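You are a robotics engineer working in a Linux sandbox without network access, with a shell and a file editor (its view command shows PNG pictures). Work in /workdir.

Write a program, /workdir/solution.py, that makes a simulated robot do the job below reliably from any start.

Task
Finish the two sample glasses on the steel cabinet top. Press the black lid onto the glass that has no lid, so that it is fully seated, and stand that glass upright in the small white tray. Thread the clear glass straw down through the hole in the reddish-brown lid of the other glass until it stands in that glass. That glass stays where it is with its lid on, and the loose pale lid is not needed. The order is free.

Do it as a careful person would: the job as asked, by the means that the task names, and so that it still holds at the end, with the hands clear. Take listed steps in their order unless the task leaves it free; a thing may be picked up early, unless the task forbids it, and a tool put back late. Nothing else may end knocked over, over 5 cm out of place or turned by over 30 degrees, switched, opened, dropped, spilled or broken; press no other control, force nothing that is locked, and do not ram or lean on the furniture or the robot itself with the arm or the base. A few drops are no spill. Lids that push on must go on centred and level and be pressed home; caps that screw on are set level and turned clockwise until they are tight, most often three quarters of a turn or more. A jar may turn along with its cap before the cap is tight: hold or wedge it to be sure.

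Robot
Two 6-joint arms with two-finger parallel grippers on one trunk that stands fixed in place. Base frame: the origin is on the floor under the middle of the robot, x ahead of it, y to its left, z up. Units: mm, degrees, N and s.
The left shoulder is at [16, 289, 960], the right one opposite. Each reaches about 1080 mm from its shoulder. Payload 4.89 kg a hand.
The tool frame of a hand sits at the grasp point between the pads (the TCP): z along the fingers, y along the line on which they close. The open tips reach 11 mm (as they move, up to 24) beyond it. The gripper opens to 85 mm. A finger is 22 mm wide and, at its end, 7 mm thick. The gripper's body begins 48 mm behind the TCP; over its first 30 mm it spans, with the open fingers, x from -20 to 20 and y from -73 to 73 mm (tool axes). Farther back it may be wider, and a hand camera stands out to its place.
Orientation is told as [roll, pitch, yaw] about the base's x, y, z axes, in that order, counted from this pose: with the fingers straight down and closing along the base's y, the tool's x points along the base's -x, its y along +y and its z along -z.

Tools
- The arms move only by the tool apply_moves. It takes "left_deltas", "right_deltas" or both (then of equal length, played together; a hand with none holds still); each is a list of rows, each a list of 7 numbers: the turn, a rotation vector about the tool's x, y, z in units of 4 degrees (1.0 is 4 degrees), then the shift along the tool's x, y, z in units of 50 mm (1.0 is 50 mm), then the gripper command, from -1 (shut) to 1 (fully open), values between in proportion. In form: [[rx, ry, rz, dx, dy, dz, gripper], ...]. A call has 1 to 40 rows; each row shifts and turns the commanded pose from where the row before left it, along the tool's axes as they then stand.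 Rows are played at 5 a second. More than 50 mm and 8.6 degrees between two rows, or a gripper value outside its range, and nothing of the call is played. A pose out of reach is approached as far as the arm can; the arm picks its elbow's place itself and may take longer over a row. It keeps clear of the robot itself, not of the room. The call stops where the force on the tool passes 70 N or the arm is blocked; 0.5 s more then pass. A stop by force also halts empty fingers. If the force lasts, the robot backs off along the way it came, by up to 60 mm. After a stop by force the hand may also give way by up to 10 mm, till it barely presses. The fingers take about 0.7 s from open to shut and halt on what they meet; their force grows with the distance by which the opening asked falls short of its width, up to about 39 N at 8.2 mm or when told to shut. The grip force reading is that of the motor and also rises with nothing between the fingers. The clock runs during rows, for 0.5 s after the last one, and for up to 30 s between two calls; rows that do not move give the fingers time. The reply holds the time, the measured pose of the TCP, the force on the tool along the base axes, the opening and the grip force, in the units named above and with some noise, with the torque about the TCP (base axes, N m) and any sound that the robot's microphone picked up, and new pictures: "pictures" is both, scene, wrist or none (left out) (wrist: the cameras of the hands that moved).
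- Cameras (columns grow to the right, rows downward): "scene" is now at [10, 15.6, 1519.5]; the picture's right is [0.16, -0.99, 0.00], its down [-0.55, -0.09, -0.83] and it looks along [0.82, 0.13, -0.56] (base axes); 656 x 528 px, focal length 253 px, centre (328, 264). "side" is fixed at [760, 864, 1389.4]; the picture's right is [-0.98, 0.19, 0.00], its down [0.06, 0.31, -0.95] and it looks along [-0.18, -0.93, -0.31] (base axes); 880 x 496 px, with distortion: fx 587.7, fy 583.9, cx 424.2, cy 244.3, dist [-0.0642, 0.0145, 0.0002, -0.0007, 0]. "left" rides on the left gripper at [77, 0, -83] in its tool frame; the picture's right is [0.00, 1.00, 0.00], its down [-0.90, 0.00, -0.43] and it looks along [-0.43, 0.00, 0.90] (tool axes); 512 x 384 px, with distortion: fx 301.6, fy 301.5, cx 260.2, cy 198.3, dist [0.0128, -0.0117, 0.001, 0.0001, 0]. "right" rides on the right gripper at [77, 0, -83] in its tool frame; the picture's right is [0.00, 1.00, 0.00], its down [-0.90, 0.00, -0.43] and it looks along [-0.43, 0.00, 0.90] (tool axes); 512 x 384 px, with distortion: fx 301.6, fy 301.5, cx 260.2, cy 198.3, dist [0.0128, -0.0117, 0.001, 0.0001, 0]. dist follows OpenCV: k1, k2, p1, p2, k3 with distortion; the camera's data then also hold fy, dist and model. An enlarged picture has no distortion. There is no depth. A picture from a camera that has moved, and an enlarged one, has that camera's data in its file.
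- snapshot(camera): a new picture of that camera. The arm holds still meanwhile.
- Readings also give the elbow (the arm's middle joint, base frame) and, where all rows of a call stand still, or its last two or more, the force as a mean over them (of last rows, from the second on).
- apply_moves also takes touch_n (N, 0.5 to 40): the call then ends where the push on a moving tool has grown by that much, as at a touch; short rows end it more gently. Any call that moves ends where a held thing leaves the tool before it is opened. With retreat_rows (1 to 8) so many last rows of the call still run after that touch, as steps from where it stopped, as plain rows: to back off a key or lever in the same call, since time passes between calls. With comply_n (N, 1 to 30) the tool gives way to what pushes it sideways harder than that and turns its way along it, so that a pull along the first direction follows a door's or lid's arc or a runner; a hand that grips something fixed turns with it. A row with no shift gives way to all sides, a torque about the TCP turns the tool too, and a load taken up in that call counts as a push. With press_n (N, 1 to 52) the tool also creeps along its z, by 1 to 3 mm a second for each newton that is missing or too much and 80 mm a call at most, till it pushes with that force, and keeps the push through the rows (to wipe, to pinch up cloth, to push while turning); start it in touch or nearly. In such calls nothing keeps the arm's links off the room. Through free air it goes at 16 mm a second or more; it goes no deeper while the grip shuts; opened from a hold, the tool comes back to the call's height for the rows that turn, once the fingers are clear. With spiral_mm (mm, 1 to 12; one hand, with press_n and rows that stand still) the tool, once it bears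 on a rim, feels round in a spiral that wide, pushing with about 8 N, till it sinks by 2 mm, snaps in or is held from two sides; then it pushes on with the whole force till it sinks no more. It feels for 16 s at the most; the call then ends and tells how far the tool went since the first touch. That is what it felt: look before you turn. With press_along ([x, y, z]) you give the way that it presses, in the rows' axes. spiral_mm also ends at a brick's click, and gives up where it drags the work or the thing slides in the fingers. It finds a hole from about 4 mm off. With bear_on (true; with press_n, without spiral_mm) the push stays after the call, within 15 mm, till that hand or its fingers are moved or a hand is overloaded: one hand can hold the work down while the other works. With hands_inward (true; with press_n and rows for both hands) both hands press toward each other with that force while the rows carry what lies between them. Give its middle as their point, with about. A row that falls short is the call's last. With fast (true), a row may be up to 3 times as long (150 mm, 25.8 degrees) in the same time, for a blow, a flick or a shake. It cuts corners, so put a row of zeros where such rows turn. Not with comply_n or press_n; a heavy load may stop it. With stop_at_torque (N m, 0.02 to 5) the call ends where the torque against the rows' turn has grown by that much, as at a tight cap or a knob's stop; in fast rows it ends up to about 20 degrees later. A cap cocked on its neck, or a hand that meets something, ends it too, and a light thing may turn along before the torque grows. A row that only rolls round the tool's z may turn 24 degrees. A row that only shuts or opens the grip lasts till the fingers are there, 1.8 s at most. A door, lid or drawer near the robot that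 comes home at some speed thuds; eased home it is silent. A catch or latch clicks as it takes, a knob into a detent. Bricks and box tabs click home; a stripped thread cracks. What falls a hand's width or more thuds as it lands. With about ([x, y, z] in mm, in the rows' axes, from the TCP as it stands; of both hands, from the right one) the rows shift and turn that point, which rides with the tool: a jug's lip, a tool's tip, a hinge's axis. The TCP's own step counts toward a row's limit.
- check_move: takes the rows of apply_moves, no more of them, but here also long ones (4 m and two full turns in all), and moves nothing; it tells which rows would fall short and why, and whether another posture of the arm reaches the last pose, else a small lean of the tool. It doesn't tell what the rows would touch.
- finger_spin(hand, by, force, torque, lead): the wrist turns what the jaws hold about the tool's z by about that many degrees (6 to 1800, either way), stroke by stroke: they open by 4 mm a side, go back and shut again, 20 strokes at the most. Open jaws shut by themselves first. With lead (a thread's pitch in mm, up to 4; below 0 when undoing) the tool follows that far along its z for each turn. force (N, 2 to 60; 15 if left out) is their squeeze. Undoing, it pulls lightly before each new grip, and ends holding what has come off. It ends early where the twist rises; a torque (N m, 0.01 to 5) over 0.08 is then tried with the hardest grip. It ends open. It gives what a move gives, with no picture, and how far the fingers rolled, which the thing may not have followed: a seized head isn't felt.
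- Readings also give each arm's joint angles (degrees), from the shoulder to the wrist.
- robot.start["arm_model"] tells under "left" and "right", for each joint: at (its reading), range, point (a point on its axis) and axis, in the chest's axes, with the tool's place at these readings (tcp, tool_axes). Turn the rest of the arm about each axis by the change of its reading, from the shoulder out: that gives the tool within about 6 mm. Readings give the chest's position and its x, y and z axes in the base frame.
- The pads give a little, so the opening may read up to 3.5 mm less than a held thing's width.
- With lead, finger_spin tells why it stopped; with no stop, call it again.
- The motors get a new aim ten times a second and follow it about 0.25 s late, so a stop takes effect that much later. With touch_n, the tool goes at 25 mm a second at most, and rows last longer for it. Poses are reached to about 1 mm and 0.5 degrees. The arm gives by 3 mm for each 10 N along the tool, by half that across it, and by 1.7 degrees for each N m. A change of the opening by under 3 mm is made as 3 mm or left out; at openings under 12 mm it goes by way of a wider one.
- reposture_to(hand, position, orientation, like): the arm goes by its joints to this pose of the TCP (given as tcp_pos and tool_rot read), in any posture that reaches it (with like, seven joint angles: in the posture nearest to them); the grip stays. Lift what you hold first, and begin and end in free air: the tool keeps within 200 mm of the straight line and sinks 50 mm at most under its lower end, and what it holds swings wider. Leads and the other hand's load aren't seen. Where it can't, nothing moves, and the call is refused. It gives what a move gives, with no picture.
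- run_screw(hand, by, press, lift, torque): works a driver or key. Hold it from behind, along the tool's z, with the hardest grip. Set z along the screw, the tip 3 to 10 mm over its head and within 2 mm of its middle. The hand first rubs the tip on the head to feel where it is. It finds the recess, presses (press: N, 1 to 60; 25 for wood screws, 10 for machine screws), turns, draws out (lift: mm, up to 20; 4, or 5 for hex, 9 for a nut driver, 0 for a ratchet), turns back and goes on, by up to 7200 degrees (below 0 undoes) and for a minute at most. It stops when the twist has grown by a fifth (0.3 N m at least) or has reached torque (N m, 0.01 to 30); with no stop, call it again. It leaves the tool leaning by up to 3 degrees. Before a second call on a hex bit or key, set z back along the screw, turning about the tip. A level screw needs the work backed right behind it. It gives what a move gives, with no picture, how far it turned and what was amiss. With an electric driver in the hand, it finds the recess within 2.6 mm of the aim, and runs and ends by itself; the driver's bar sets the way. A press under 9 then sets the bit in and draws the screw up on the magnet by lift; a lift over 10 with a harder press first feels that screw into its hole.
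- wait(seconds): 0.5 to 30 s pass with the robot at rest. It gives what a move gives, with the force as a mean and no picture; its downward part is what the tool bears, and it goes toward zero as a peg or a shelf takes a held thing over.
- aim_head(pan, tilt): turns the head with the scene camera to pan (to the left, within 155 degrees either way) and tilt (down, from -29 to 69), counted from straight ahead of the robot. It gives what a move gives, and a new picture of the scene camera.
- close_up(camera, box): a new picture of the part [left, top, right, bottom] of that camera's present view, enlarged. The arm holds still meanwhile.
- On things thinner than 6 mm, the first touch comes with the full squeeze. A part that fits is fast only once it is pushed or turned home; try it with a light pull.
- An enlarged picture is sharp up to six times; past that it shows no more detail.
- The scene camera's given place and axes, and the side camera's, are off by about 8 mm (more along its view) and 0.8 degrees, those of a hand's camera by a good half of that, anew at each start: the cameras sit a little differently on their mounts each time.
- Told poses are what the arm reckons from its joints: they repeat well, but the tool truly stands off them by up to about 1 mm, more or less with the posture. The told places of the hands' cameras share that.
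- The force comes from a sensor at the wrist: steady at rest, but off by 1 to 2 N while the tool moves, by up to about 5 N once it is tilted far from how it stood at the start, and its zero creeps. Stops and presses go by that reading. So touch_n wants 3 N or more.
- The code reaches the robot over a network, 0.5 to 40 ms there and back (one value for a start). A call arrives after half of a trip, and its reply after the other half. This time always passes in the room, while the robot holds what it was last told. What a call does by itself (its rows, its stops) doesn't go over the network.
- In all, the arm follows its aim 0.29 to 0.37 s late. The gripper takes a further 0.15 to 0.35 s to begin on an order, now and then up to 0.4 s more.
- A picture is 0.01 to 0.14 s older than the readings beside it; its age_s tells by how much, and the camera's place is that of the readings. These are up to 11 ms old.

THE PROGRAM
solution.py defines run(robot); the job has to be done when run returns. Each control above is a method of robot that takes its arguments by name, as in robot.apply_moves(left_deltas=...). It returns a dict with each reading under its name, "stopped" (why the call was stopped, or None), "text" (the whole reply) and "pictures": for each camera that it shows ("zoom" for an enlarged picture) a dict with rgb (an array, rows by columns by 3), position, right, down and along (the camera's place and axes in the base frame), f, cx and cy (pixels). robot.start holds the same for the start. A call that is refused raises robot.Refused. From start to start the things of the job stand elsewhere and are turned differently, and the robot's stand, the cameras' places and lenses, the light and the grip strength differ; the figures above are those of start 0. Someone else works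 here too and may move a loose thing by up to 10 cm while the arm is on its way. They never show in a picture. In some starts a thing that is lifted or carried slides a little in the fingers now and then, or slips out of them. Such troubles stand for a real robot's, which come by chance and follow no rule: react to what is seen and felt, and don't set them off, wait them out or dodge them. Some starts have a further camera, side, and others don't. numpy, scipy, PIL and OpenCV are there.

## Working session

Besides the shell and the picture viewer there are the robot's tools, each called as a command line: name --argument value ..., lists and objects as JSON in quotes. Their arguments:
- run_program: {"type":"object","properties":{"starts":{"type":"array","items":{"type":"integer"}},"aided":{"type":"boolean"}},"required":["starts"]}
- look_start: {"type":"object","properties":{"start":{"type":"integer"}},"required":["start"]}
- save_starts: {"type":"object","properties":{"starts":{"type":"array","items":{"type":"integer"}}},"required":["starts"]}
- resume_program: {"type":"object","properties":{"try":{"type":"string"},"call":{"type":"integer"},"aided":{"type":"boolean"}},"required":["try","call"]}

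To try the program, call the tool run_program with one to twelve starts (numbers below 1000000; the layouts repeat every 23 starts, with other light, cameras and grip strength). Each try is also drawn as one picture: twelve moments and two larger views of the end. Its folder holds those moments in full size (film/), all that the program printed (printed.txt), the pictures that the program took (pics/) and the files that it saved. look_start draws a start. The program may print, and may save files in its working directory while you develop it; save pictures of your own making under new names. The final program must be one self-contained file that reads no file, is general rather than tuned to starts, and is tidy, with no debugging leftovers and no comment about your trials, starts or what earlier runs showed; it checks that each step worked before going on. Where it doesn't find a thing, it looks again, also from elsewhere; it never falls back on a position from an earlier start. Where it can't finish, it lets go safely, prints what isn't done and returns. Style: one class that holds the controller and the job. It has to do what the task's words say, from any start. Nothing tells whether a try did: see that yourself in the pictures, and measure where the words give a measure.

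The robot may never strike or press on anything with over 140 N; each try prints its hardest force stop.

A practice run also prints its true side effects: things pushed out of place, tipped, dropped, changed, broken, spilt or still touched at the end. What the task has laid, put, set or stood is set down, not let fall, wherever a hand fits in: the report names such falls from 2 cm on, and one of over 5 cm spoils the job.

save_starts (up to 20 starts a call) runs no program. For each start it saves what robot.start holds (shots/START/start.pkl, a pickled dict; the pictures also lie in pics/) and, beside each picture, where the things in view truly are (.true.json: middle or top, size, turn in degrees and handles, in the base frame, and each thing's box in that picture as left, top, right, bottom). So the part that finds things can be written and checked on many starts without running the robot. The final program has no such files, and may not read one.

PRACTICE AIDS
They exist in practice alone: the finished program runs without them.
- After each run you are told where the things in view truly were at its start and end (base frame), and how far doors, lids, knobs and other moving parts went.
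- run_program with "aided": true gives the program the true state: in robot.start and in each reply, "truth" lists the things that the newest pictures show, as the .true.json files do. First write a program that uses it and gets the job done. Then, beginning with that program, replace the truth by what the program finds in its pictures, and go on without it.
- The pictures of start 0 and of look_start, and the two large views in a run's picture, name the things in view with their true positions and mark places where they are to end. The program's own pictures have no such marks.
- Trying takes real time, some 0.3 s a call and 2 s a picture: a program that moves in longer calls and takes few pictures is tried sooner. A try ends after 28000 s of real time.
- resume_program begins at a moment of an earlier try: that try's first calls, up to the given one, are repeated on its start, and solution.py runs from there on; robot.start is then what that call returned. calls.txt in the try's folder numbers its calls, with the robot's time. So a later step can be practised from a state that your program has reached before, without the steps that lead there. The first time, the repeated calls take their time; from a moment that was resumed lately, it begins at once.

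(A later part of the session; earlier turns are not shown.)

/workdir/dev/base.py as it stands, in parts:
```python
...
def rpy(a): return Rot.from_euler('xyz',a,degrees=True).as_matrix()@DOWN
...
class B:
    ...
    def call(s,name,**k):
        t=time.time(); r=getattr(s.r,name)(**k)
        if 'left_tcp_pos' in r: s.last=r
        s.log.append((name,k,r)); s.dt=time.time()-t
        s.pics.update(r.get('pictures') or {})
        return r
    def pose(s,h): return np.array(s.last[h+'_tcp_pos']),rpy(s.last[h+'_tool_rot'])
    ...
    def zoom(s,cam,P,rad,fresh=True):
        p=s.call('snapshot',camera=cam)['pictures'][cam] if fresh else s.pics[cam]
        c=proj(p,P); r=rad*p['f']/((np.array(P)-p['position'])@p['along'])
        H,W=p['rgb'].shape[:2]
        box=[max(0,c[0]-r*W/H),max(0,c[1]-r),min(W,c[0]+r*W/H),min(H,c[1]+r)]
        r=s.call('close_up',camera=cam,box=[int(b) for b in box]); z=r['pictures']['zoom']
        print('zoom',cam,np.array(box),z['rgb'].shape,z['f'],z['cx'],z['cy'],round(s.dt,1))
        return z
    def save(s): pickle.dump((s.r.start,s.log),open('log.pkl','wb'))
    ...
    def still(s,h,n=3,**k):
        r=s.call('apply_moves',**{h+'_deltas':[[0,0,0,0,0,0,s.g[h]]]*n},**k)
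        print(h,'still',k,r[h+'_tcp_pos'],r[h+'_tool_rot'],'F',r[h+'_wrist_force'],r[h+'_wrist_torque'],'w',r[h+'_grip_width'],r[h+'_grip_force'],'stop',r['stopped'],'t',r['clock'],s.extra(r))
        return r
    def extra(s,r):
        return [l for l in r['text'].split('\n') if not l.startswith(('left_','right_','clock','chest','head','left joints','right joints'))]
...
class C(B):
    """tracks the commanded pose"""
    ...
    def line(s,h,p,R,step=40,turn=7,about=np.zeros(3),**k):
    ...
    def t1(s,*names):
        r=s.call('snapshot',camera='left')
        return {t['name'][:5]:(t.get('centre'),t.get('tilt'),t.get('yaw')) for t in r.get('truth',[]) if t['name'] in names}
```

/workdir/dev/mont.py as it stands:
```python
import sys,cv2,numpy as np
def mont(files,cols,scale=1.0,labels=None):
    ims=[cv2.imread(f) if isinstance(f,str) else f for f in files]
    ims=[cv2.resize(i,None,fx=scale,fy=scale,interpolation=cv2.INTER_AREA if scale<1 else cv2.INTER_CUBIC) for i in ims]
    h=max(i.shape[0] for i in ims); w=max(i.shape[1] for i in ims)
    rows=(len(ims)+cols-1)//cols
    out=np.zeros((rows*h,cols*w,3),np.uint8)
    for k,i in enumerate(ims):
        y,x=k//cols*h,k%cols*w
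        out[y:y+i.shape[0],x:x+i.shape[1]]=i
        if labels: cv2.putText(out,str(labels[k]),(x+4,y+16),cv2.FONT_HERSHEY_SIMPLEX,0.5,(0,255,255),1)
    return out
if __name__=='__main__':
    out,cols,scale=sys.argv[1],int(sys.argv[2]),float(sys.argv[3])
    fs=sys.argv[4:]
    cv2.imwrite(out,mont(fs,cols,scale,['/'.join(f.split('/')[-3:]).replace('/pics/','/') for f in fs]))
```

```bash
cd /workdir; d=$(ls -d runs/*|tail -1); cat $d/printed.txt
```

```text
[('dark-li', [600.0, 50.0, 986.0], 0), ('dark ba', [600.0, 50.0, 1064.0], 0)]
right grip 1 85.1 0.2 [-0.6, -0.5, 1.8]
left still {} [599.8, 49.7, 1078.4] [0.2, 0.0, 0.1] F [0.1, 0.2, -2.7] [-0.03, 0.01, -0.02] w 69.6 30.7 stop None t 28.4 []
[('dark-li', [601.0, 50.0, 986.0], 0), ('dark ba', [600.0, 50.0, 1065.0], 0)]
zoom side [361.77 256.91 457.17 310.69] (497, 880, 3) 5015.0 579.0 -107.7 1.0
left grip 1 85.1 0.0 [0.2, 0.3, -1.1]
left still {} [599.8, 49.7, 1079.4] [0.2, 0.0, 0.1] F [0.1, 0.2, -1.2] [-0.04, 0.03, -0.03] w 85.1 0.0 stop None t 33.0 []
[('dark-li', [601.0, 55.0, 985.0], 0), ('dark ba', [601.0, 55.0, 1063.0], 0)]
zoom side [361.77 256.91 457.17 310.69] (497, 880, 3) 5015.0 579.0 -107.7 0.8
left path [ 599.6   49.5 1110.3] err [-0.4 -0.5  0.3] 0.14 F [-0.3, -0.4, -1.4] [0.06, -0.03, -0.01] w 85.1 stop  t 33.9
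left grip -0.3 30.3 0.0 [-0.4, -0.6, -1.5]
left path [ 600.1   49.6 1096.5] err [ 0.1 -0.4  0.5] 0.22 F [-0.1, 0.1, 0.2] [-0.03, -0.02, -0.01] w 30.3 stop  t 36.8
0 [600.0, 49.7, 1096.4] [-0.1, 0.1, 0.3] [] [] [('dark-li', [601.0, 55.0, 985.0], 0), ('dark ba', [601.0, 55.0, 1063.0], 0)]
-1 [599.8, 49.5, 1095.3] [0.4, 0.3, -0.1] [] [] [('dark-li', [601.0, 55.0, 985.0], 0), ('dark ba', [601.0, 55.0, 1063.0], 0)]
-2 [600.2, 49.5, 1094.3] [0.3, 0.2, 0.2] [] [] [('dark-li', [601.0, 55.0, 985.0], 0), ('dark ba', [601.0, 55.0, 1063.0], 0)]
-3 [600.1, 49.5, 1093.9] [0.4, 0.0, 2.1] [] [] [('dark-li', [601.0, 55.0, 985.0], 0), ('dark ba', [601.0, 55.0, 1063.0], 0)]
-4 [599.8, 49.5, 1093.4] [0.4, 0.0, 3.7] [] [] [('dark-li', [601.0, 55.0, 985.0], 0), ('dark ba', [601.0, 55.0, 1063.0], 0)]
-5 [599.8, 49.6, 1092.7] [0.4, 0.3, 3.9] [] [] [('dark-li', [601.0, 55.0, 985.0], 0), ('dark ba', [601.0, 55.0, 1062.0], 0)]
-6 [599.9, 49.6, 1092.1] [0.6, 0.0, 4.2] [] [] [('dark-li', [601.0, 55.0, 985.0], 0), ('dark ba', [601.0, 55.0, 1061.0], 0)]
-7 [599.9, 49.6, 1090.4] [0.6, 0.1, 3.8] [] [] [('dark-li', [601.0, 55.0, 985.0], 0), ('dark ba', [601.0, 55.0, 1060.0], 0)]
-8 [599.9, 49.6, 1089.9] [0.9, 0.0, 4.1] [] [] [('dark-li', [601.0, 55.0, 985.0], 0), ('dark ba', [601.0, 55.0, 1059.0], 0)]
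-9 [599.8, 49.6, 1089.8] [0.9, 0.0, 7.4] [] [] [('dark-li', [601.0, 55.0, 985.0], 0), ('dark ba', [601.0, 55.0, 1059.0], 0)]
-10 [599.8, 49.5, 1089.8] [0.6, 0.1, 9.4] [] [] [('dark-li', [601.0, 55.0, 985.0], 0), ('dark ba', [601.0, 55.0, 1059.0], 0)]
-11 [599.8, 49.5, 1089.8] [0.4, 0.1, 9.2] [] [] [('dark-li', [601.0, 55.0, 985.0], 0), ('dark ba', [601.0, 55.0, 1059.0], 0)]
-12 [599.7, 49.6, 1089.8] [0.3, 0.1, 11.4] [] [] [('dark-li', [601.0, 55.0, 985.0], 0), ('dark ba', [601.0, 55.0, 1059.0], 0)]
-13 [599.7, 49.6, 1089.7] [0.4, 0.4, 13.3] [] [] [('dark-li', [601.0, 55.0, 985.0], 0), ('dark ba', [601.0, 55.0, 1059.0], 0)]
-14 [599.7, 49.6, 1089.6] [0.3, 0.4, 15.5] [] [] [('dark-li', [601.0, 55.0, 985.0], 0), ('dark ba', [601.0, 55.0, 1059.0], 0)]
-15 [599.7, 49.6, 1089.6] [0.0, 0.6, 17.4] [] [] [('dark-li', [601.0, 55.0, 985.0], 0), ('dark ba', [601.0, 55.0, 1059.0], 0)]
-16 [599.9, 50.0, 1090.1] [-0.4, 2.4, 20.4] [] [] [('dark-li', [601.0, 54.0, 985.0], 0), ('dark ba', [601.0, 53.0, 1059.0], 0)]
-17 [599.9, 49.7, 1088.7] [0.0, 0.4, 20.2] ['heard: snap'] [] [('dark-li', [601.0, 54.0, 985.0], 0), ('dark ba', [601.0, 54.0, 1058.0], 0)]
-18 [599.9, 49.7, 1088.7] [0.0, 0.3, 20.0] [] [] [('dark-li', [601.0, 54.0, 985.0], 0), ('dark ba', [601.0, 54.0, 1058.0], 0)]
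-19 [599.9, 49.7, 1088.7] [0.0, 0.5, 22.4] [] [] [('dark-li', [601.0, 54.0, 985.0], 0), ('dark ba', [601.0, 54.0, 1058.0], 0)]
```

```bash
cd /workdir; cat > dev/e1.py <<'EOF'
import io,contextlib
def run(robot):
    b=C(robot); b.g={'left':-1,'right':-1}
    R=rpy([0,0,0]); G=np.array([600,50,0.])
    b.cmd['left']=(G+[0,0,1095],R)
    N=('dark bamboo lid','dark-lidded drinking glass')
    def t():
        r=b.call('snapshot',camera='left')
        return [(t['name'][:7],t.get('centre'),t.get('tilt')) for t in r.get('truth',[]) if t['name'] in N]
    def q(f,*a,**k):
        with contextlib.redirect_stdout(io.StringIO()): return f(*a,**k)
    for dx,dy in [(0,0.6),(0,1.0),(0,1.3),(0,1.6),(0,2.0),(0.4,1.0),(0.4,1.5),(0.8,1.0),(0.8,1.5),(-0.4,1.0),(-0.4,1.5),(-0.8,1.0),(-0.8,1.5)]:
        q(b.line,'left',G+[dx,dy,1083],R,step=4)
        r0=q(b.line,'left',G+[dx,dy,1076],R,step=1); r=q(b.still,'left',3)
        print(dx,dy,r['left_tcp_pos'],r['left_tool_rot'],r['left_wrist_force'],r['left_wrist_torque'],r['right_tcp_pos'],b.extra(r0),b.extra(r),t())
        q(b.line,'left',G+[dx,dy,1084],R,step=2)
    q(b.line,'left',G+[1.5,-1,1081],R,step=2)
    r=b.still('left',3,press_n=15,spiral_mm=3); print(t())
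    b.save()
EOF
cat dev/base.py dev/e1.py > solution.py
```

```text
(no output)
```

resume_program --try "runs/019_start8" --call 46 --aided true

```text
start 8: the program ran to its end; ended at 127 s after 68 calls; force stops 0; side effects: lidded glass is still touched; lidded glass/cap is still touched; picture: runs/022_start8/film.png
truly, at the start (base frame, mm): drinking glass middle [447.0, 127.0, 985.0], turned 84.0 degrees; white weighing tray top [595.0, 222.0, 913.0], turned 132.0 degrees; glass straw middle [682.0, -226.0, 915.0], turned -3.0 degrees; dark-lidded drinking glass middle [600.0, 50.0, 985.0], turned 148.0 degrees; dark bamboo lid middle [600.0, 50.0, 1058.0], turned 148.0 degrees; black plastic lid middle [460.0, -35.0, 927.0], turned -45.0 degrees
truly, at the end (base frame, mm): drinking glass middle [447.0, 127.0, 985.0], turned 84.0 degrees; white weighing tray top [595.0, 222.0, 913.0], turned 132.0 degrees; glass straw middle [682.0, -226.0, 915.0], turned -3.0 degrees; dark-lidded drinking glass middle [598.0, 51.0, 986.0], turned 148.0 degrees; dark bamboo lid middle [598.0, 49.0, 1067.0], turned 149.0 degrees; black plastic lid middle [460.0, -35.0, 927.0], turned -45.0 degrees; weighing tray middle [595.0, 222.0, 917.0], turned 132.0 degrees; top supply cabinet drawer middle [618.0, 89.0, 779.0], slid to 0.0 (shut 0.0, open 475.0); second supply cabinet drawer middle [618.0, 89.0, 635.0], slid to 0.0 (shut 0.0, open 475.0); bamboo lid middle [976.0, 71.0, 919.0], turned -45.0 degrees
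truly, parts that move: top supply cabinet drawer slides from 0 (shut) to 475 (open) mm: 0 at the start, 0 to 0 on the way, 0 at the end; second supply cabinet drawer slides from 0 (shut) to 475 (open) mm: 0 at the start, 0 to 0 on the way, 0 at the end
), ('dark ba', [600.0, 50.0, 1067.0], 0)]
0 1.6 [599.8, 51.1, 1080.4] [0.3, -0.2, 0.1] [-0.5, -0.6, 7.9] [0.16, -0.09, -0.01] [597.0, 46.8, 1022.3] [] [] [('dark-li', [601.0, 50.0, 985.0], 0), ('dark ba', [600.0, 51.0, 1067.0], 0)]
0 2.0 [599.7, 51.0, 1080.2] [0.3, -0.2, 0.1] [-0.3, 0.0, 7.7] [0.06, -0.11, -0.04] [597.0, 46.8, 1022.3] [] [] [('dark-li', [601.0, 50.0, 985.0], 0), ('dark ba', [600.0, 51.0, 1067.0], 0)]
0.4 1.0 [599.7, 49.8, 1079.9] [0.0, -0.1, 0.1] [-1.1, 1.1, 7.9] [-0.06, -0.04, -0.02] [596.9, 46.8, 1022.3] [] [] [('dark-li', [600.0, 50.0, 985.0], 0), ('dark ba', [600.0, 50.0, 1067.0], 0)]
0.4 1.5 [599.8, 50.7, 1080.2] [0.2, -0.2, 0.1] [-0.6, -0.5, 7.1] [0.11, -0.03, 0.07] [597.0, 46.8, 1022.3] [] [] [('dark-li', [601.0, 50.0, 985.0], 0), ('dark ba', [600.0, 51.0, 1067.0], 0)]
0.8 1.0 [600.7, 49.6, 1080.1] [0.0, -0.2, 0.1] [-0.2, -0.2, 7.7] [-0.06, 0.03, -0.02] [596.9, 46.7, 1022.3] [] [] [('dark-li', [600.0, 50.0, 985.0], 0), ('dark ba', [601.0, 50.0, 1067.0], 0)]
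0.8 1.5 [600.5, 50.4, 1080.3] [0.3, -0.3, 0.1] [-0.6, -1.2, 8.0] [0.25, -0.01, 0.01] [597.1, 46.8, 1022.3] [] [] [('dark-li', [601.0, 50.0, 985.0], 0), ('dark ba', [601.0, 50.0, 1066.0], 0)]
-0.4 1.0 [599.8, 50.2, 1080.2] [-0.1, -0.1, 0.1] [-0.7, -0.3, 6.8] [-0.07, -0.14, 0.02] [596.9, 46.8, 1022.3] [] [] [('dark-li', [600.0, 50.0, 985.0], 0), ('dark ba', [600.0, 50.0, 1066.0], 1)]
-0.4 1.5 [599.8, 50.3, 1080.0] [-0.2, -0.1, 0.1] [0.3, 0.1, 7.3] [-0.05, 0.03, -0.02] [597.0, 46.8, 1022.3] [] [] [('dark-li', [601.0, 50.0, 985.0], 0), ('dark ba', [600.0, 50.0, 1066.0], 1)]
-0.8 1.0 [598.9, 50.6, 1080.0] [0.0, -0.1, 0.1] [-0.7, 0.3, 8.3] [-0.08, 0.02, -0.04] [596.9, 46.7, 1022.3] [] [] [('dark-li', [600.0, 50.0, 985.0], 0), ('dark ba', [599.0, 50.0, 1067.0], 1)]
-0.8 1.5 [599.0, 50.1, 1080.1] [0.0, -0.1, 0.1] [-0.7, 0.5, 7.1] [-0.15, -0.01, -0.04] [596.9, 46.7, 1022.3] [] [] [('dark-li', [600.0, 50.0, 985.0], 0), ('dark ba', [599.0, 50.0, 1067.0], 1)]
left still {'press_n': 15, 'spiral_mm': 3} [597.2, 48.5, 1080.3] [-0.4, -0.6, 1.2] F [0.2, -0.6, -0.7] [0.07, -0.07, 0.01] w 69.6 31.0 stop stopped in row 3 (left hand): it sank and bears again, or is held from two sides; the commanded pose is now the measured one t 126.9 ['the left tool went since the first touch: [-4.0, 0.3, 0.3]', 'stopped in row 3 (left hand): it sank and bears again, or is held from two sides; the commanded pose is now the measured one']
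[('dark-li', [598.0, 51.0, 986.0], 1), ('dark ba', [598.0, 49.0, 1067.0], 2)]
```

```bash
cd /workdir; d=$(ls -d runs/*|tail -1); cat $d/printed.txt
```

```text
0 0.6 [600.2, 49.3, 1080.5] [-0.1, -0.2, 0.1] [-0.2, -0.2, 7.8] [-0.04, -0.12, -0.07] [597.0, 46.7, 1022.2] [] [] [('dark-li', [601.0, 50.0, 985.0], 0), ('dark ba', [601.0, 49.0, 1067.0], 0)]
0 1.0 [600.2, 49.6, 1080.2] [-0.1, -0.2, 0.1] [-0.5, -0.4, 7.0] [-0.01, -0.06, -0.02] [597.0, 46.7, 1022.3] [] [] [('dark-li', [601.0, 50.0, 985.0], 0), ('dark ba', [601.0, 50.0, 1067.0], 0)]
0 1.3 [600.0, 50.1, 1080.4] [0.1, -0.2, 0.1] [-0.4, -0.3, 8.0] [0.04, -0.01, 0.01] [597.0, 46.8, 1022.3] [] [] [('dark-li', [601.0, 50.0, 985.0], 0), ('dark ba', [600.0, 50.0, 1067.0], 0)]
0 1.6 [599.8, 51.1, 1080.4] [0.3, -0.2, 0.1] [-0.5, -0.6, 7.9] [0.16, -0.09, -0.01] [597.0, 46.8, 1022.3] [] [] [('dark-li', [601.0, 50.0, 985.0], 0), ('dark ba', [600.0, 51.0, 1067.0], 0)]
0 2.0 [599.7, 51.0, 1080.2] [0.3, -0.2, 0.1] [-0.3, 0.0, 7.7] [0.06, -0.11, -0.04] [597.0, 46.8, 1022.3] [] [] [('dark-li', [601.0, 50.0, 985.0], 0), ('dark ba', [600.0, 51.0, 1067.0], 0)]
0.4 1.0 [599.7, 49.8, 1079.9] [0.0, -0.1, 0.1] [-1.1, 1.1, 7.9] [-0.06, -0.04, -0.02] [596.9, 46.8, 1022.3] [] [] [('dark-li', [600.0, 50.0, 985.0], 0), ('dark ba', [600.0, 50.0, 1067.0], 0)]
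0.4 1.5 [599.8, 50.7, 1080.2] [0.2, -0.2, 0.1] [-0.6, -0.5, 7.1] [0.11, -0.03, 0.07] [597.0, 46.8, 1022.3] [] [] [('dark-li', [601.0, 50.0, 985.0], 0), ('dark ba', [600.0, 51.0, 1067.0], 0)]
0.8 1.0 [600.7, 49.6, 1080.1] [0.0, -0.2, 0.1] [-0.2, -0.2, 7.7] [-0.06, 0.03, -0.02] [596.9, 46.7, 1022.3] [] [] [('dark-li', [600.0, 50.0, 985.0], 0), ('dark ba', [601.0, 50.0, 1067.0], 0)]
0.8 1.5 [600.5, 50.4, 1080.3] [0.3, -0.3, 0.1] [-0.6, -1.2, 8.0] [0.25, -0.01, 0.01] [597.1, 46.8, 1022.3] [] [] [('dark-li', [601.0, 50.0, 985.0], 0), ('dark ba', [601.0, 50.0, 1066.0], 0)]
-0.4 1.0 [599.8, 50.2, 1080.2] [-0.1, -0.1, 0.1] [-0.7, -0.3, 6.8] [-0.07, -0.14, 0.02] [596.9, 46.8, 1022.3] [] [] [('dark-li', [600.0, 50.0, 985.0], 0), ('dark ba', [600.0, 50.0, 1066.0], 1)]
-0.4 1.5 [599.8, 50.3, 1080.0] [-0.2, -0.1, 0.1] [0.3, 0.1, 7.3] [-0.05, 0.03, -0.02] [597.0, 46.8, 1022.3] [] [] [('dark-li', [601.0, 50.0, 985.0], 0), ('dark ba', [600.0, 50.0, 1066.0], 1)]
-0.8 1.0 [598.9, 50.6, 1080.0] [0.0, -0.1, 0.1] [-0.7, 0.3, 8.3] [-0.08, 0.02, -0.04] [596.9, 46.7, 1022.3] [] [] [('dark-li', [600.0, 50.0, 985.0], 0), ('dark ba', [599.0, 50.0, 1067.0], 1)]
-0.8 1.5 [599.0, 50.1, 1080.1] [0.0, -0.1, 0.1] [-0.7, 0.5, 7.1] [-0.15, -0.01, -0.04] [596.9, 46.7, 1022.3] [] [] [('dark-li', [600.0, 50.0, 985.0], 0), ('dark ba', [599.0, 50.0, 1067.0], 1)]
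left still {'press_n': 15, 'spiral_mm': 3} [597.2, 48.5, 1080.3] [-0.4, -0.6, 1.2] F [0.2, -0.6, -0.7] [0.07, -0.07, 0.01] w 69.6 31.0 stop stopped in row 3 (left hand): it sank and bears again, or is held from two sides; the commanded pose is now the measured one t 126.9 ['the left tool went since the first touch: [-4.0, 0.3, 0.3]', 'stopped in row 3 (left hand): it sank and bears again, or is held from two sides; the commanded pose is now the measured one']
[('dark-li', [598.0, 51.0, 986.0], 1), ('dark ba', [598.0, 49.0, 1067.0], 2)]
```

```bash
cd /workdir; cat > dev/e1.py <<'EOF'
import io,contextlib
def run(robot):
    b=C(robot); b.g['left']=-1
    b.cmd['left']=(np.array([620,218,1094.]),rpy([0,0,0]))
    N=('black plastic lid','drinking glass')
    plug=np.array([1.0,-0.8,26.8])
    def at(e,R): return e-R@plug
    mouth=np.array([620,218.4,1059.])
    def step(t,x,z,**k):
        Rk=rpy([0,t,0])
        with contextlib.redirect_stdout(io.StringIO()):
            r0=b.line('left',at(mouth+[x,0,z],Rk),Rk,about=plug,**k)
            r=b.still('left',3)
        p,Rm=b.pose('left'); print(t,x,z,'plug',p+Rm@plug-mouth,r['left_tool_rot'],r['left_wrist_force'],r['left_wrist_torque'],b.extra(r0),b.t1(*N))
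    step(10,-3,8,step=5,turn=3)
    step(10,-3,1.5,step=1)
    step(10,2,1.5,step=0.7)
    for t,x,z in ((8,4,0.8),(6,6,0.4),(4,8,0.2),(3,10,0),(3,12,-0.5),(2.5,14,-1),(2,16,-1.5),(1.5,18,-2.5),(1,19,-4),(0.5,20,-6),(0,20,-9),(0,20,-12),(0,20,-15),(0,20,-18)):
        step(t,x,z,step=0.5,turn=0.5)
    b.zoom('side',[635,218,1070],60)
    b.save()
EOF
cat dev/base.py dev/e1.py > solution.py
```

```text
(no output)
```

resume_program --try "runs/004_start0" --call 19 --aided true

```text
start 0: the program ran to its end; ended at 66 s after 53 calls; force stops 0; side effects: black lid is still touched; picture: runs/023_start0/film.png
truly, at the start (base frame, mm): drinking glass middle [620.0, 218.0, 985.0], turned 93.0 degrees; white weighing tray top [831.0, 170.0, 913.0], turned -104.0 degrees; glass straw middle [578.0, -61.0, 915.0], turned 103.0 degrees; dark-lidded drinking glass middle [711.0, -165.0, 985.0], turned -178.0 degrees; black plastic lid middle [460.0, 35.0, 927.0], turned -45.0 degrees; dark bamboo lid middle [711.0, -165.0, 1058.0], turned -178.0 degrees
truly, at the end (base frame, mm): drinking glass middle [639.0, 219.0, 985.0], turned 91.0 degrees; white weighing tray top [831.0, 170.0, 913.0], turned -104.0 degrees; glass straw middle [578.0, -61.0, 915.0], turned 103.0 degrees; dark-lidded drinking glass middle [711.0, -165.0, 985.0], turned -178.0 degrees; black plastic lid middle [640.0, 219.0, 1074.0], turned -45.0 degrees; weighing tray middle [831.0, 170.0, 917.0], turned -104.0 degrees; top supply cabinet drawer middle [619.0, 159.0, 779.0], slid to 0.0 (shut 0.0, open 475.0); bamboo lid middle [882.0, 47.0, 919.0], turned -45.0 degrees; dark bamboo lid middle [711.0, -165.0, 1058.0], turned -178.0 degrees
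truly, parts that move: top supply cabinet drawer slides from 0 (shut) to 475 (open) mm: 0 at the start, 0 to 0 on the way, 0 at the end
624.0, 220.0, 985.0], 0, 93.0), 'black': ([626.0, 219.0, 1076.0], 8, -45.0)}
6 6 0.4 plug [5.95 0.09 0.34] [0.2, 5.9, 0.0] [0.4, 0.0, -0.1] [0.01, 0.08, 0.02] [] {'drink': ([626.0, 219.0, 985.0], 0, 93.0), 'black': ([628.0, 219.0, 1076.0], 6, -45.0)}
4 8 0.2 plug [8.58 0.4  1.13] [0.0, 3.9, 0.0] [0.7, 0.0, 0.1] [0.03, 0.1, 0.01] [] {'drink': ([628.0, 219.0, 985.0], 0, 92.0), 'black': ([630.0, 219.0, 1076.0], 4, -45.0)}
3 10 0 plug [ 9.65  0.44 -0.01] [0.1, 3.1, 0.1] [-0.2, 0.1, 0.3] [0.0, -0.04, 0.02] [] {'drink': ([630.0, 219.0, 985.0], 0, 93.0), 'black': ([631.0, 219.0, 1076.0], 3, -45.0)}
3 12 -0.5 plug [11.55  0.75 -0.01] [0.1, 3.1, 0.0] [0.1, 0.0, 0.3] [-0.01, 0.04, 0.0] [] {'drink': ([632.0, 220.0, 985.0], 0, 93.0), 'black': ([632.0, 219.0, 1075.0], 3, -45.0)}
2.5 14 -1 plug [13.89  0.1   0.17] [0.0, 2.6, 0.0] [-1.1, -0.3, 2.4] [-0.05, -0.03, 0.01] [] {'drink': ([634.0, 219.0, 985.0], 0, 92.0), 'black': ([635.0, 219.0, 1075.0], 3, -45.0)}
2 16 -1.5 plug [15.37  0.3  -0.04] [0.0, 2.2, 0.0] [-1.1, -0.3, 3.3] [-0.07, -0.01, -0.01] [] {'drink': ([635.0, 219.0, 985.0], 0, 92.0), 'black': ([636.0, 219.0, 1075.0], 3, -45.0)}
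1.5 18 -2.5 plug [17.26 -0.04  0.05] [-0.3, 1.8, 0.0] [-1.3, 0.1, 5.4] [-0.18, 0.02, -0.01] [] {'drink': ([637.0, 219.0, 985.0], 0, 92.0), 'black': ([638.0, 219.0, 1075.0], 2, -45.0)}
1 19 -4 plug [18.93 -0.28 -0.17] [-0.4, 1.0, -0.1] [-1.3, 0.3, 9.0] [-0.21, 0.13, 0.0] [] {'drink': ([638.0, 219.0, 985.0], 1, 92.0), 'black': ([639.0, 218.0, 1075.0], 1, -45.0)}
0.5 20 -6 plug [19.37 -0.24 -0.08] [-0.3, 0.7, -0.1] [-2.5, 0.6, 13.9] [-0.28, 0.18, -0.01] [] {'drink': ([639.0, 219.0, 985.0], 1, 92.0), 'black': ([639.0, 218.0, 1075.0], 1, -45.0)}
0 20 -9 plug [20.19 -0.08 -0.79] [-0.6, -0.2, -0.1] [-2.8, -0.4, 19.2] [-0.41, 0.24, -0.02] [] {'drink': ([639.0, 219.0, 985.0], 1, 91.0), 'black': ([640.0, 219.0, 1075.0], 2, -45.0)}
0 20 -12 plug [20.24 -0.43 -1.89] [-0.7, -0.3, -0.1] [-2.0, 1.4, 23.4] [-0.57, 0.18, 0.01] [] {'drink': ([639.0, 219.0, 985.0], 1, 91.0), 'black': ([640.0, 219.0, 1074.0], 4, -45.0)}
0 20 -15 plug [20.39  0.17 -2.69] [-0.7, -0.4, -0.1] [-1.2, 2.3, 25.9] [-0.53, 0.18, 0.0] [] {'drink': ([639.0, 219.0, 985.0], 0, 91.0), 'black': ([640.0, 219.0, 1074.0], 6, -45.0)}
0 20 -18 plug [20.68  0.57 -4.  ] [-0.7, -0.6, -0.1] [-1.5, 3.0, 29.1] [-0.61, 0.12, -0.01] [] {'drink': ([639.0, 219.0, 985.0], 0, 91.0), 'black': ([640.0, 219.0, 1074.0], 7, -45.0)}
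zoom side [339.7  274.77 512.34 372.07] (497, 880, 3) 2944.4 432.9 -149.7 0.9
```

```bash
cd /workdir; d=$(ls -d runs/*|tail -1); head -8 $d/printed.txt
```

```text
10 -3 8 plug [-3.64  0.73  8.18] [0.3, 10.0, 0.1] [0.7, -0.6, 0.2] [0.07, 0.11, 0.01] [] {'drink': ([620.0, 218.0, 985.0], 0, 93.0), 'black': ([619.0, 219.0, 1083.0], 10, -45.0)}
10 -3 1.5 plug [-3.24  0.83  1.58] [0.3, 10.0, 0.1] [0.6, -0.1, 0.9] [0.03, 0.06, 0.01] [] {'drink': ([620.0, 218.0, 985.0], 0, 93.0), 'black': ([619.0, 219.0, 1077.0], 10, -45.0)}
10 2 1.5 plug [2.26 0.63 1.88] [0.3, 10.0, 0.1] [0.1, 0.6, 0.2] [-0.07, 0.03, 0.02] [] {'drink': ([622.0, 219.0, 985.0], 0, 93.0), 'black': ([625.0, 219.0, 1077.0], 10, -45.0)}
8 4 0.8 plug [4.08 0.73 0.8 ] [0.3, 8.0, 0.1] [0.2, 0.2, 0.1] [-0.02, 0.02, 0.01] [] {'drink': ([624.0, 220.0, 985.0], 0, 93.0), 'black': ([626.0, 219.0, 1076.0], 8, -45.0)}
6 6 0.4 plug [5.95 0.09 0.34] [0.2, 5.9, 0.0] [0.4, 0.0, -0.1] [0.01, 0.08, 0.02] [] {'drink': ([626.0, 219.0, 985.0], 0, 93.0), 'black': ([628.0, 219.0, 1076.0], 6, -45.0)}
4 8 0.2 plug [8.58 0.4  1.13] [0.0, 3.9, 0.0] [0.7, 0.0, 0.1] [0.03, 0.1, 0.01] [] {'drink': ([628.0, 219.0, 985.0], 0, 92.0), 'black': ([630.0, 219.0, 1076.0], 4, -45.0)}
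3 10 0 plug [ 9.65  0.44 -0.01] [0.1, 3.1, 0.1] [-0.2, 0.1, 0.3] [0.0, -0.04, 0.02] [] {'drink': ([630.0, 219.0, 985.0], 0, 93.0), 'black': ([631.0, 219.0, 1076.0], 3, -45.0)}
3 12 -0.5 plug [11.55  0.75 -0.01] [0.1, 3.1, 0.0] [0.1, 0.0, 0.3] [-0.01, 0.04, 0.0] [] {'drink': ([632.0, 220.0, 985.0], 0, 93.0), 'black': ([632.0, 219.0, 1075.0], 3, -45.0)}
```

```bash
cd /workdir; cat > dev/e1.py <<'EOF'
import io,contextlib
def run(robot):
    b=C(robot); b.g={'left':-1,'right':-1}
    R=rpy([0,0,0]); G=np.array([600,50,0.])
    b.cmd['left']=(G+[0,0,1079],R)
    N=('dark bamboo lid','dark-lidded drinking glass')
    def t():
        r=b.call('snapshot',camera='left')
        return [(t['name'][:7],t.get('centre'),t.get('tilt')) for t in r.get('truth',[]) if t['name'] in N]
    def q(f,*a,**k):
        with contextlib.redirect_stdout(io.StringIO()): return f(*a,**k)
    def mv(dx,dy,z):
        r0=q(b.line,'left',G+[dx,dy,z],R,step=1); r=q(b.still,'left',5)
        print(dx,dy,z,r['left_tcp_pos'],r['left_tool_rot'],r['left_wrist_force'],r['left_wrist_torque'],r['right_tcp_pos'],b.extra(r0),t())
    mv(0,1.2,1076.5)
    for dx in (0,2,4,0,-2,-4,0):
        mv(dx,1.2,1076.5)
        b.call('close_up',camera='side',box=[360,256,458,311])
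    for z in (1078,1079,1080,1081,1081.5,1079,1081.5,1082,1079,1082,1082.5,1079,1082.5,1083,1079,1077,1075):
        mv(0,1.2,z)
    b.save()
EOF
cat dev/base.py dev/e1.py > solution.py
```

```text
(no output)
```

resume_program --try "runs/019_start8" --call 22 --aided true

```text
start 8: the program ran to its end; ended at 95 s after 82 calls; force stops 0; side effects: lidded glass is still touched; lidded glass/cap is still touched; picture: runs/024_start8/film.png
truly, at the start (base frame, mm): drinking glass middle [447.0, 127.0, 985.0], turned 84.0 degrees; white weighing tray top [595.0, 222.0, 913.0], turned 132.0 degrees; glass straw middle [682.0, -226.0, 915.0], turned -3.0 degrees; dark-lidded drinking glass middle [600.0, 50.0, 985.0], turned 148.0 degrees; dark bamboo lid middle [600.0, 50.0, 1058.0], turned 148.0 degrees; black plastic lid middle [460.0, -35.0, 927.0], turned -45.0 degrees
truly, at the end (base frame, mm): drinking glass middle [447.0, 127.0, 985.0], turned 84.0 degrees; white weighing tray top [595.0, 222.0, 913.0], turned 132.0 degrees; glass straw middle [682.0, -226.0, 915.0], turned -3.0 degrees; dark-lidded drinking glass middle [600.0, 50.0, 985.0], turned 148.0 degrees; dark bamboo lid middle [600.0, 50.0, 1066.0], turned 148.0 degrees; black plastic lid middle [460.0, -35.0, 927.0], turned -45.0 degrees; weighing tray middle [595.0, 222.0, 917.0], turned 132.0 degrees; top supply cabinet drawer middle [618.0, 89.0, 779.0], slid to 0.0 (shut 0.0, open 475.0); second supply cabinet drawer middle [618.0, 89.0, 635.0], slid to 0.0 (shut 0.0, open 475.0); bamboo lid middle [976.0, 71.0, 919.0], turned -45.0 degrees
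truly, parts that move: top supply cabinet drawer slides from 0 (shut) to 475 (open) mm: 0 at the start, 0 to 0 on the way, 0 at the end; second supply cabinet drawer slides from 0 (shut) to 475 (open) mm: 0 at the start, 0 to 0 on the way, 0 at the end
01.0, 50.0, 1066.0], 0)]
0 1.2 1081.5 [600.0, 50.2, 1080.4] [0.2, 0.0, 0.1] [-0.8, 0.3, -4.5] [-0.07, -0.09, -0.01] [597.1, 46.9, 1022.7] [] [('dark-li', [601.0, 50.0, 986.0], 0), ('dark ba', [601.0, 50.0, 1067.0], 0)]
0 1.2 1079 [599.9, 50.2, 1079.8] [0.2, 0.0, 0.1] [-0.6, 0.4, 1.8] [-0.03, -0.11, -0.02] [597.0, 47.0, 1022.0] [] [('dark-li', [601.0, 50.0, 985.0], 0), ('dark ba', [601.0, 50.0, 1066.0], 0)]
0 1.2 1081.5 [600.3, 50.3, 1082.0] [0.1, -0.1, 0.1] [0.0, 0.5, -0.2] [-0.07, 0.0, -0.01] [597.0, 46.9, 1022.0] [] [('dark-li', [600.0, 50.0, 985.0], 0), ('dark ba', [601.0, 50.0, 1068.0], 0)]
0 1.2 1082 [600.0, 50.2, 1082.6] [0.2, 0.0, 0.1] [0.0, 0.1, -0.9] [-0.03, 0.0, -0.01] [597.0, 47.0, 1022.0] [] [('dark-li', [601.0, 50.0, 985.0], 0), ('dark ba', [601.0, 50.0, 1069.0], 0)]
0 1.2 1079 [600.1, 50.1, 1080.3] [0.1, -0.1, 0.1] [-0.1, -0.2, 1.7] [-0.01, -0.08, -0.01] [597.0, 47.1, 1021.9] [] [('dark-li', [601.0, 50.0, 985.0], 0), ('dark ba', [601.0, 50.0, 1067.0], 0)]
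0 1.2 1082 [599.9, 50.3, 1082.3] [0.2, 0.0, 0.1] [-0.7, 0.0, -1.3] [0.0, -0.1, -0.02] [597.0, 47.0, 1021.9] [] [('dark-li', [601.0, 50.0, 985.0], 0), ('dark ba', [600.0, 50.0, 1069.0], 0)]
0 1.2 1082.5 [599.9, 50.3, 1082.3] [0.2, 0.0, 0.1] [-0.3, -0.1, -1.3] [0.01, -0.06, -0.02] [597.0, 47.0, 1021.9] [] [('dark-li', [601.0, 50.0, 985.0], 0), ('dark ba', [600.0, 50.0, 1069.0], 0)]
0 1.2 1079 [599.9, 50.2, 1080.4] [0.1, 0.0, 0.1] [-0.3, -0.4, 2.0] [0.1, 0.04, 0.0] [597.0, 47.0, 1021.9] [] [('dark-li', [601.0, 50.0, 985.0], 0), ('dark ba', [600.0, 50.0, 1067.0], 0)]
0 1.2 1082.5 [599.9, 50.5, 1082.8] [0.2, 0.0, 0.1] [0.0, -0.8, -0.9] [0.12, 0.0, -0.01] [597.0, 47.0, 1021.9] [] [('dark-li', [601.0, 50.0, 985.0], 0), ('dark ba', [600.0, 50.0, 1069.0], 0)]
0 1.2 1083 [599.9, 50.5, 1082.8] [0.2, 0.0, 0.1] [0.0, -0.8, -0.9] [0.11, 0.0, 0.0] [597.0, 47.0, 1021.9] [] [('dark-li', [601.0, 50.0, 985.0], 0), ('dark ba', [600.0, 50.0, 1069.0], 0)]
0 1.2 1079 [599.8, 50.1, 1080.3] [0.1, 0.0, 0.1] [-0.7, 0.1, 2.2] [0.0, -0.02, -0.01] [597.0, 47.0, 1021.9] [] [('dark-li', [601.0, 50.0, 985.0], 0), ('dark ba', [600.0, 50.0, 1067.0], 0)]
0 1.2 1077 [599.7, 50.1, 1080.2] [0.0, 0.0, 0.1] [-0.2, 0.1, 6.4] [0.01, 0.01, 0.05] [596.9, 46.9, 1021.9] [] [('dark-li', [600.0, 50.0, 985.0], 0), ('dark ba', [600.0, 50.0, 1066.0], 0)]
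0 1.2 1075 [599.8, 50.0, 1080.1] [-0.2, -0.1, 0.1] [-0.3, 0.3, 10.8] [-0.03, 0.04, 0.0] [596.9, 46.9, 1022.0] [] [('dark-li', [600.0, 50.0, 985.0], 0), ('dark ba', [600.0, 50.0, 1066.0], 1)]
```

```bash
cd /workdir; d=$(ls -d runs/*|tail -1); cut -c1-150 $d/printed.txt;  python dev/mont.py pics/m.png 2 1.0 $(ls $d/pics/*zoom.png | sed -n '3p;6p')
```

```text
0 1.2 1076.5 [599.8, 50.0, 1076.8] [0.2, 0.0, 0.1] [-0.5, 0.6, -1.0] [0.01, -0.06, 0.01] [596.8, 46.7, 1022.1] [] [('dark-li', [600.0, 50.0, 985.0], 0
0 1.2 1076.5 [599.8, 50.0, 1076.8] [0.2, 0.0, 0.1] [-0.3, 0.6, -1.0] [0.0, -0.06, 0.01] [596.8, 46.7, 1022.1] [] [('dark-li', [600.0, 50.0, 985.0], 0)
2 1.2 1076.5 [601.4, 50.3, 1076.8] [0.2, 0.1, 0.1] [-3.6, 0.2, -0.9] [0.03, 0.0, 0.0] [598.1, 46.8, 1022.1] [] [('dark-li', [601.0, 50.0, 985.0], 0), 
4 1.2 1076.5 [602.4, 50.0, 1077.0] [0.2, 0.2, 0.1] [-6.2, 0.4, -1.0] [0.04, 0.03, -0.01] [598.9, 46.5, 1022.0] [] [('dark-li', [602.0, 50.0, 985.0], 0
0 1.2 1076.5 [600.1, 50.5, 1076.7] [0.1, 0.0, 0.1] [-1.1, -0.6, -1.0] [0.03, -0.14, 0.01] [597.2, 46.9, 1022.0] [] [('dark-li', [601.0, 51.0, 985.0], 
-2 1.2 1076.5 [599.1, 50.4, 1076.7] [0.2, -0.2, 0.1] [2.8, -0.3, -0.9] [0.0, -0.09, -0.01] [596.1, 47.0, 1022.0] [] [('dark-li', [600.0, 50.0, 985.0],
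-4 1.2 1076.5 [597.6, 50.6, 1077.0] [0.1, -0.3, 0.1] [5.3, -0.4, -0.9] [0.0, -0.19, -0.01] [595.1, 47.1, 1022.2] [] [('dark-li', [599.0, 51.0, 985.0],
0 1.2 1076.5 [599.9, 50.4, 1076.6] [0.1, 0.0, 0.1] [0.0, -0.3, -0.2] [-0.05, -0.12, 0.01] [596.9, 47.0, 1022.2] [] [('dark-li', [600.0, 50.0, 985.0], 
0 1.2 1078 [600.0, 50.3, 1077.0] [0.1, 0.0, 0.1] [-0.8, 0.0, -2.9] [-0.05, -0.14, 0.0] [597.0, 46.9, 1022.3] [] [('dark-li', [601.0, 50.0, 985.0], 0),
0 1.2 1079 [599.9, 50.3, 1077.9] [0.1, 0.0, 0.1] [-0.7, 0.1, -4.4] [-0.05, -0.09, -0.01] [597.0, 47.0, 1022.5] [] [('dark-li', [601.0, 50.0, 985.0], 0
0 1.2 1080 [600.1, 50.2, 1079.2] [0.1, 0.0, 0.1] [-0.6, 0.0, -4.9] [-0.05, -0.06, -0.01] [597.1, 47.0, 1022.8] [] [('dark-li', [601.0, 50.0, 986.0], 0
0 1.2 1081 [600.1, 50.1, 1079.6] [0.1, 0.0, 0.1] [-0.8, 0.3, -4.4] [-0.07, -0.09, -0.02] [597.1, 47.0, 1022.7] [] [('dark-li', [601.0, 50.0, 986.0], 0
0 1.2 1081.5 [600.0, 50.2, 1080.4] [0.2, 0.0, 0.1] [-0.8, 0.3, -4.5] [-0.07, -0.09, -0.01] [597.1, 46.9, 1022.7] [] [('dark-li', [601.0, 50.0, 986.0],
0 1.2 1079 [599.9, 50.2, 1079.8] [0.2, 0.0, 0.1] [-0.6, 0.4, 1.8] [-0.03, -0.11, -0.02] [597.0, 47.0, 1022.0] [] [('dark-li', [601.0, 50.0, 985.0], 0)
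0 1.2 1081.5 [600.3, 50.3, 1082.0] [0.1, -0.1, 0.1] [0.0, 0.5, -0.2] [-0.07, 0.0, -0.01] [597.0, 46.9, 1022.0] [] [('dark-li', [600.0, 50.0, 985.0], 0
0 1.2 1082 [600.0, 50.2, 1082.6] [0.2, 0.0, 0.1] [0.0, 0.1, -0.9] [-0.03, 0.0, -0.01] [597.0, 47.0, 1022.0] [] [('dark-li', [601.0, 50.0, 985.0], 0), 
0 1.2 1079 [600.1, 50.1, 1080.3] [0.1, -0.1, 0.1] [-0.1, -0.2, 1.7] [-0.01, -0.08, -0.01] [597.0, 47.1, 1021.9] [] [('dark-li', [601.0, 50.0, 985.0], 
0 1.2 1082 [599.9, 50.3, 1082.3] [0.2, 0.0, 0.1] [-0.7, 0.0, -1.3] [0.0, -0.1, -0.02] [597.0, 47.0, 1021.9] [] [('dark-li', [601.0, 50.0, 985.0], 0), 
0 1.2 1082.5 [599.9, 50.3, 1082.3] [0.2, 0.0, 0.1] [-0.3, -0.1, -1.3] [0.01, -0.06, -0.02] [597.0, 47.0, 1021.9] [] [('dark-li', [601.0, 50.0, 985.0],
0 1.2 1079 [599.9, 50.2, 1080.4] [0.1, 0.0, 0.1] [-0.3, -0.4, 2.0] [0.1, 0.04, 0.0] [597.0, 47.0, 1021.9] [] [('dark-li', [601.0, 50.0, 985.0], 0), ('
0 1.2 1082.5 [599.9, 50.5, 1082.8] [0.2, 0.0, 0.1] [0.0, -0.8, -0.9] [0.12, 0.0, -0.01] [597.0, 47.0, 1021.9] [] [('dark-li', [601.0, 50.0, 985.0], 0)
0 1.2 1083 [599.9, 50.5, 1082.8] [0.2, 0.0, 0.1] [0.0, -0.8, -0.9] [0.11, 0.0, 0.0] [597.0, 47.0, 1021.9] [] [('dark-li', [601.0, 50.0, 985.0], 0), ('
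0 1.2 1079 [599.8, 50.1, 1080.3] [0.1, 0.0, 0.1] [-0.7, 0.1, 2.2] [0.0, -0.02, -0.01] [597.0, 47.0, 1021.9] [] [('dark-li', [601.0, 50.0, 985.0], 0), 
0 1.2 1077 [599.7, 50.1, 1080.2] [0.0, 0.0, 0.1] [-0.2, 0.1, 6.4] [0.01, 0.01, 0.05] [596.9, 46.9, 1021.9] [] [('dark-li', [600.0, 50.0, 985.0], 0), (
0 1.2 1075 [599.8, 50.0, 1080.1] [-0.2, -0.1, 0.1] [-0.3, 0.3, 10.8] [-0.03, 0.04, 0.0] [596.9, 46.9, 1022.0] [] [('dark-li', [600.0, 50.0, 985.0], 0)
```

View /workdir/pics/m.png

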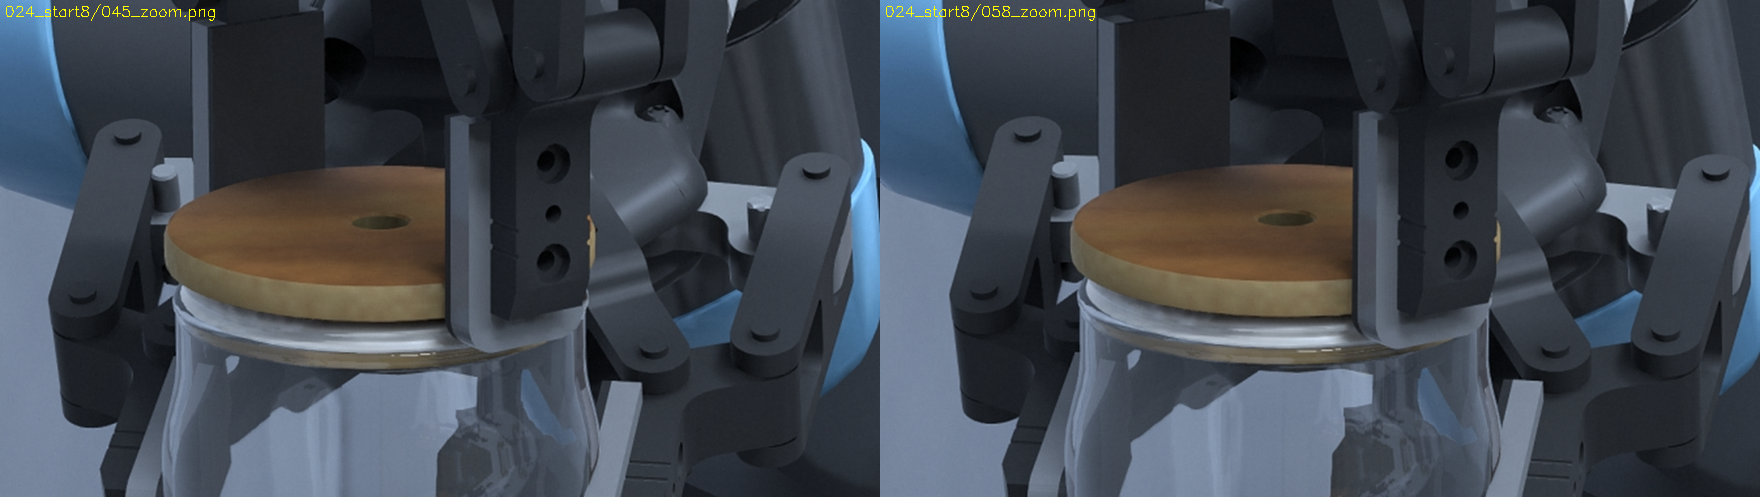

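```bash
cd /workdir; cat > dev/e1.py <<'EOF'
import io,contextlib
def run(robot):
    b=C(robot)
    R=rpy([0,0,0]); G=np.array([t for t in robot.start['truth'] if t['name']=='dark-lidded drinking glass'][0]['centre'])*[1,1,0]
    N=('dark bamboo lid','dark-lidded drinking glass')
    RR=rpy([0,-70,45]); ax=RR[:,2]
    def q(f,*a,**k):
        with contextlib.redirect_stdout(io.StringIO()): return f(*a,**k)
    q(b.line,'right',G+[0,0,1130]-130*ax,RR)
    q(b.line,'right',G+[0,0,1020]-90*ax,RR)
    q(b.line,'right',G+[0,0,1020]-5*ax,RR,step=15)
    q(b.grip,'right',-1)
    q(b.line,'left',G+[0,1,1200],R)
    q(b.line,'left',G+[0,1,1071],R,step=20)
    q(b.grip,'left',-1)
    def t():
        r=b.call('snapshot',camera='left')
        return [(t.get('centre'),t.get('tilt')) for t in r.get('truth',[]) if t['name'] in N]
    def mv(z,roll=0):
        Rk=rpy([roll,0,0]); a=np.array([0,0,18.])
        r0=q(b.line,'left',G+[0,1,z-18]-Rk@a,Rk,step=1,turn=1,about=a); r=q(b.still,'left',4)
        print(z,roll,r['left_tcp_pos'],r['left_tool_rot'],r['left_wrist_force'],r['left_wrist_torque'],r['right_tcp_pos'][2],b.extra(r0),t())
        return r0
    z=1071
    while z<1095:
        z+=2; r=mv(z)
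        if 'pop' in r['text']: break
    for z in (1078,1079,1080): mv(z)
    for roll in (1,2,3,4,6,8,10,6,3,0): mv(1078.5,roll)
    for z in (1076,1074,1072): mv(z)
EOF
cat dev/base.py dev/e1.py > solution.py
```

```text
(no output)
```

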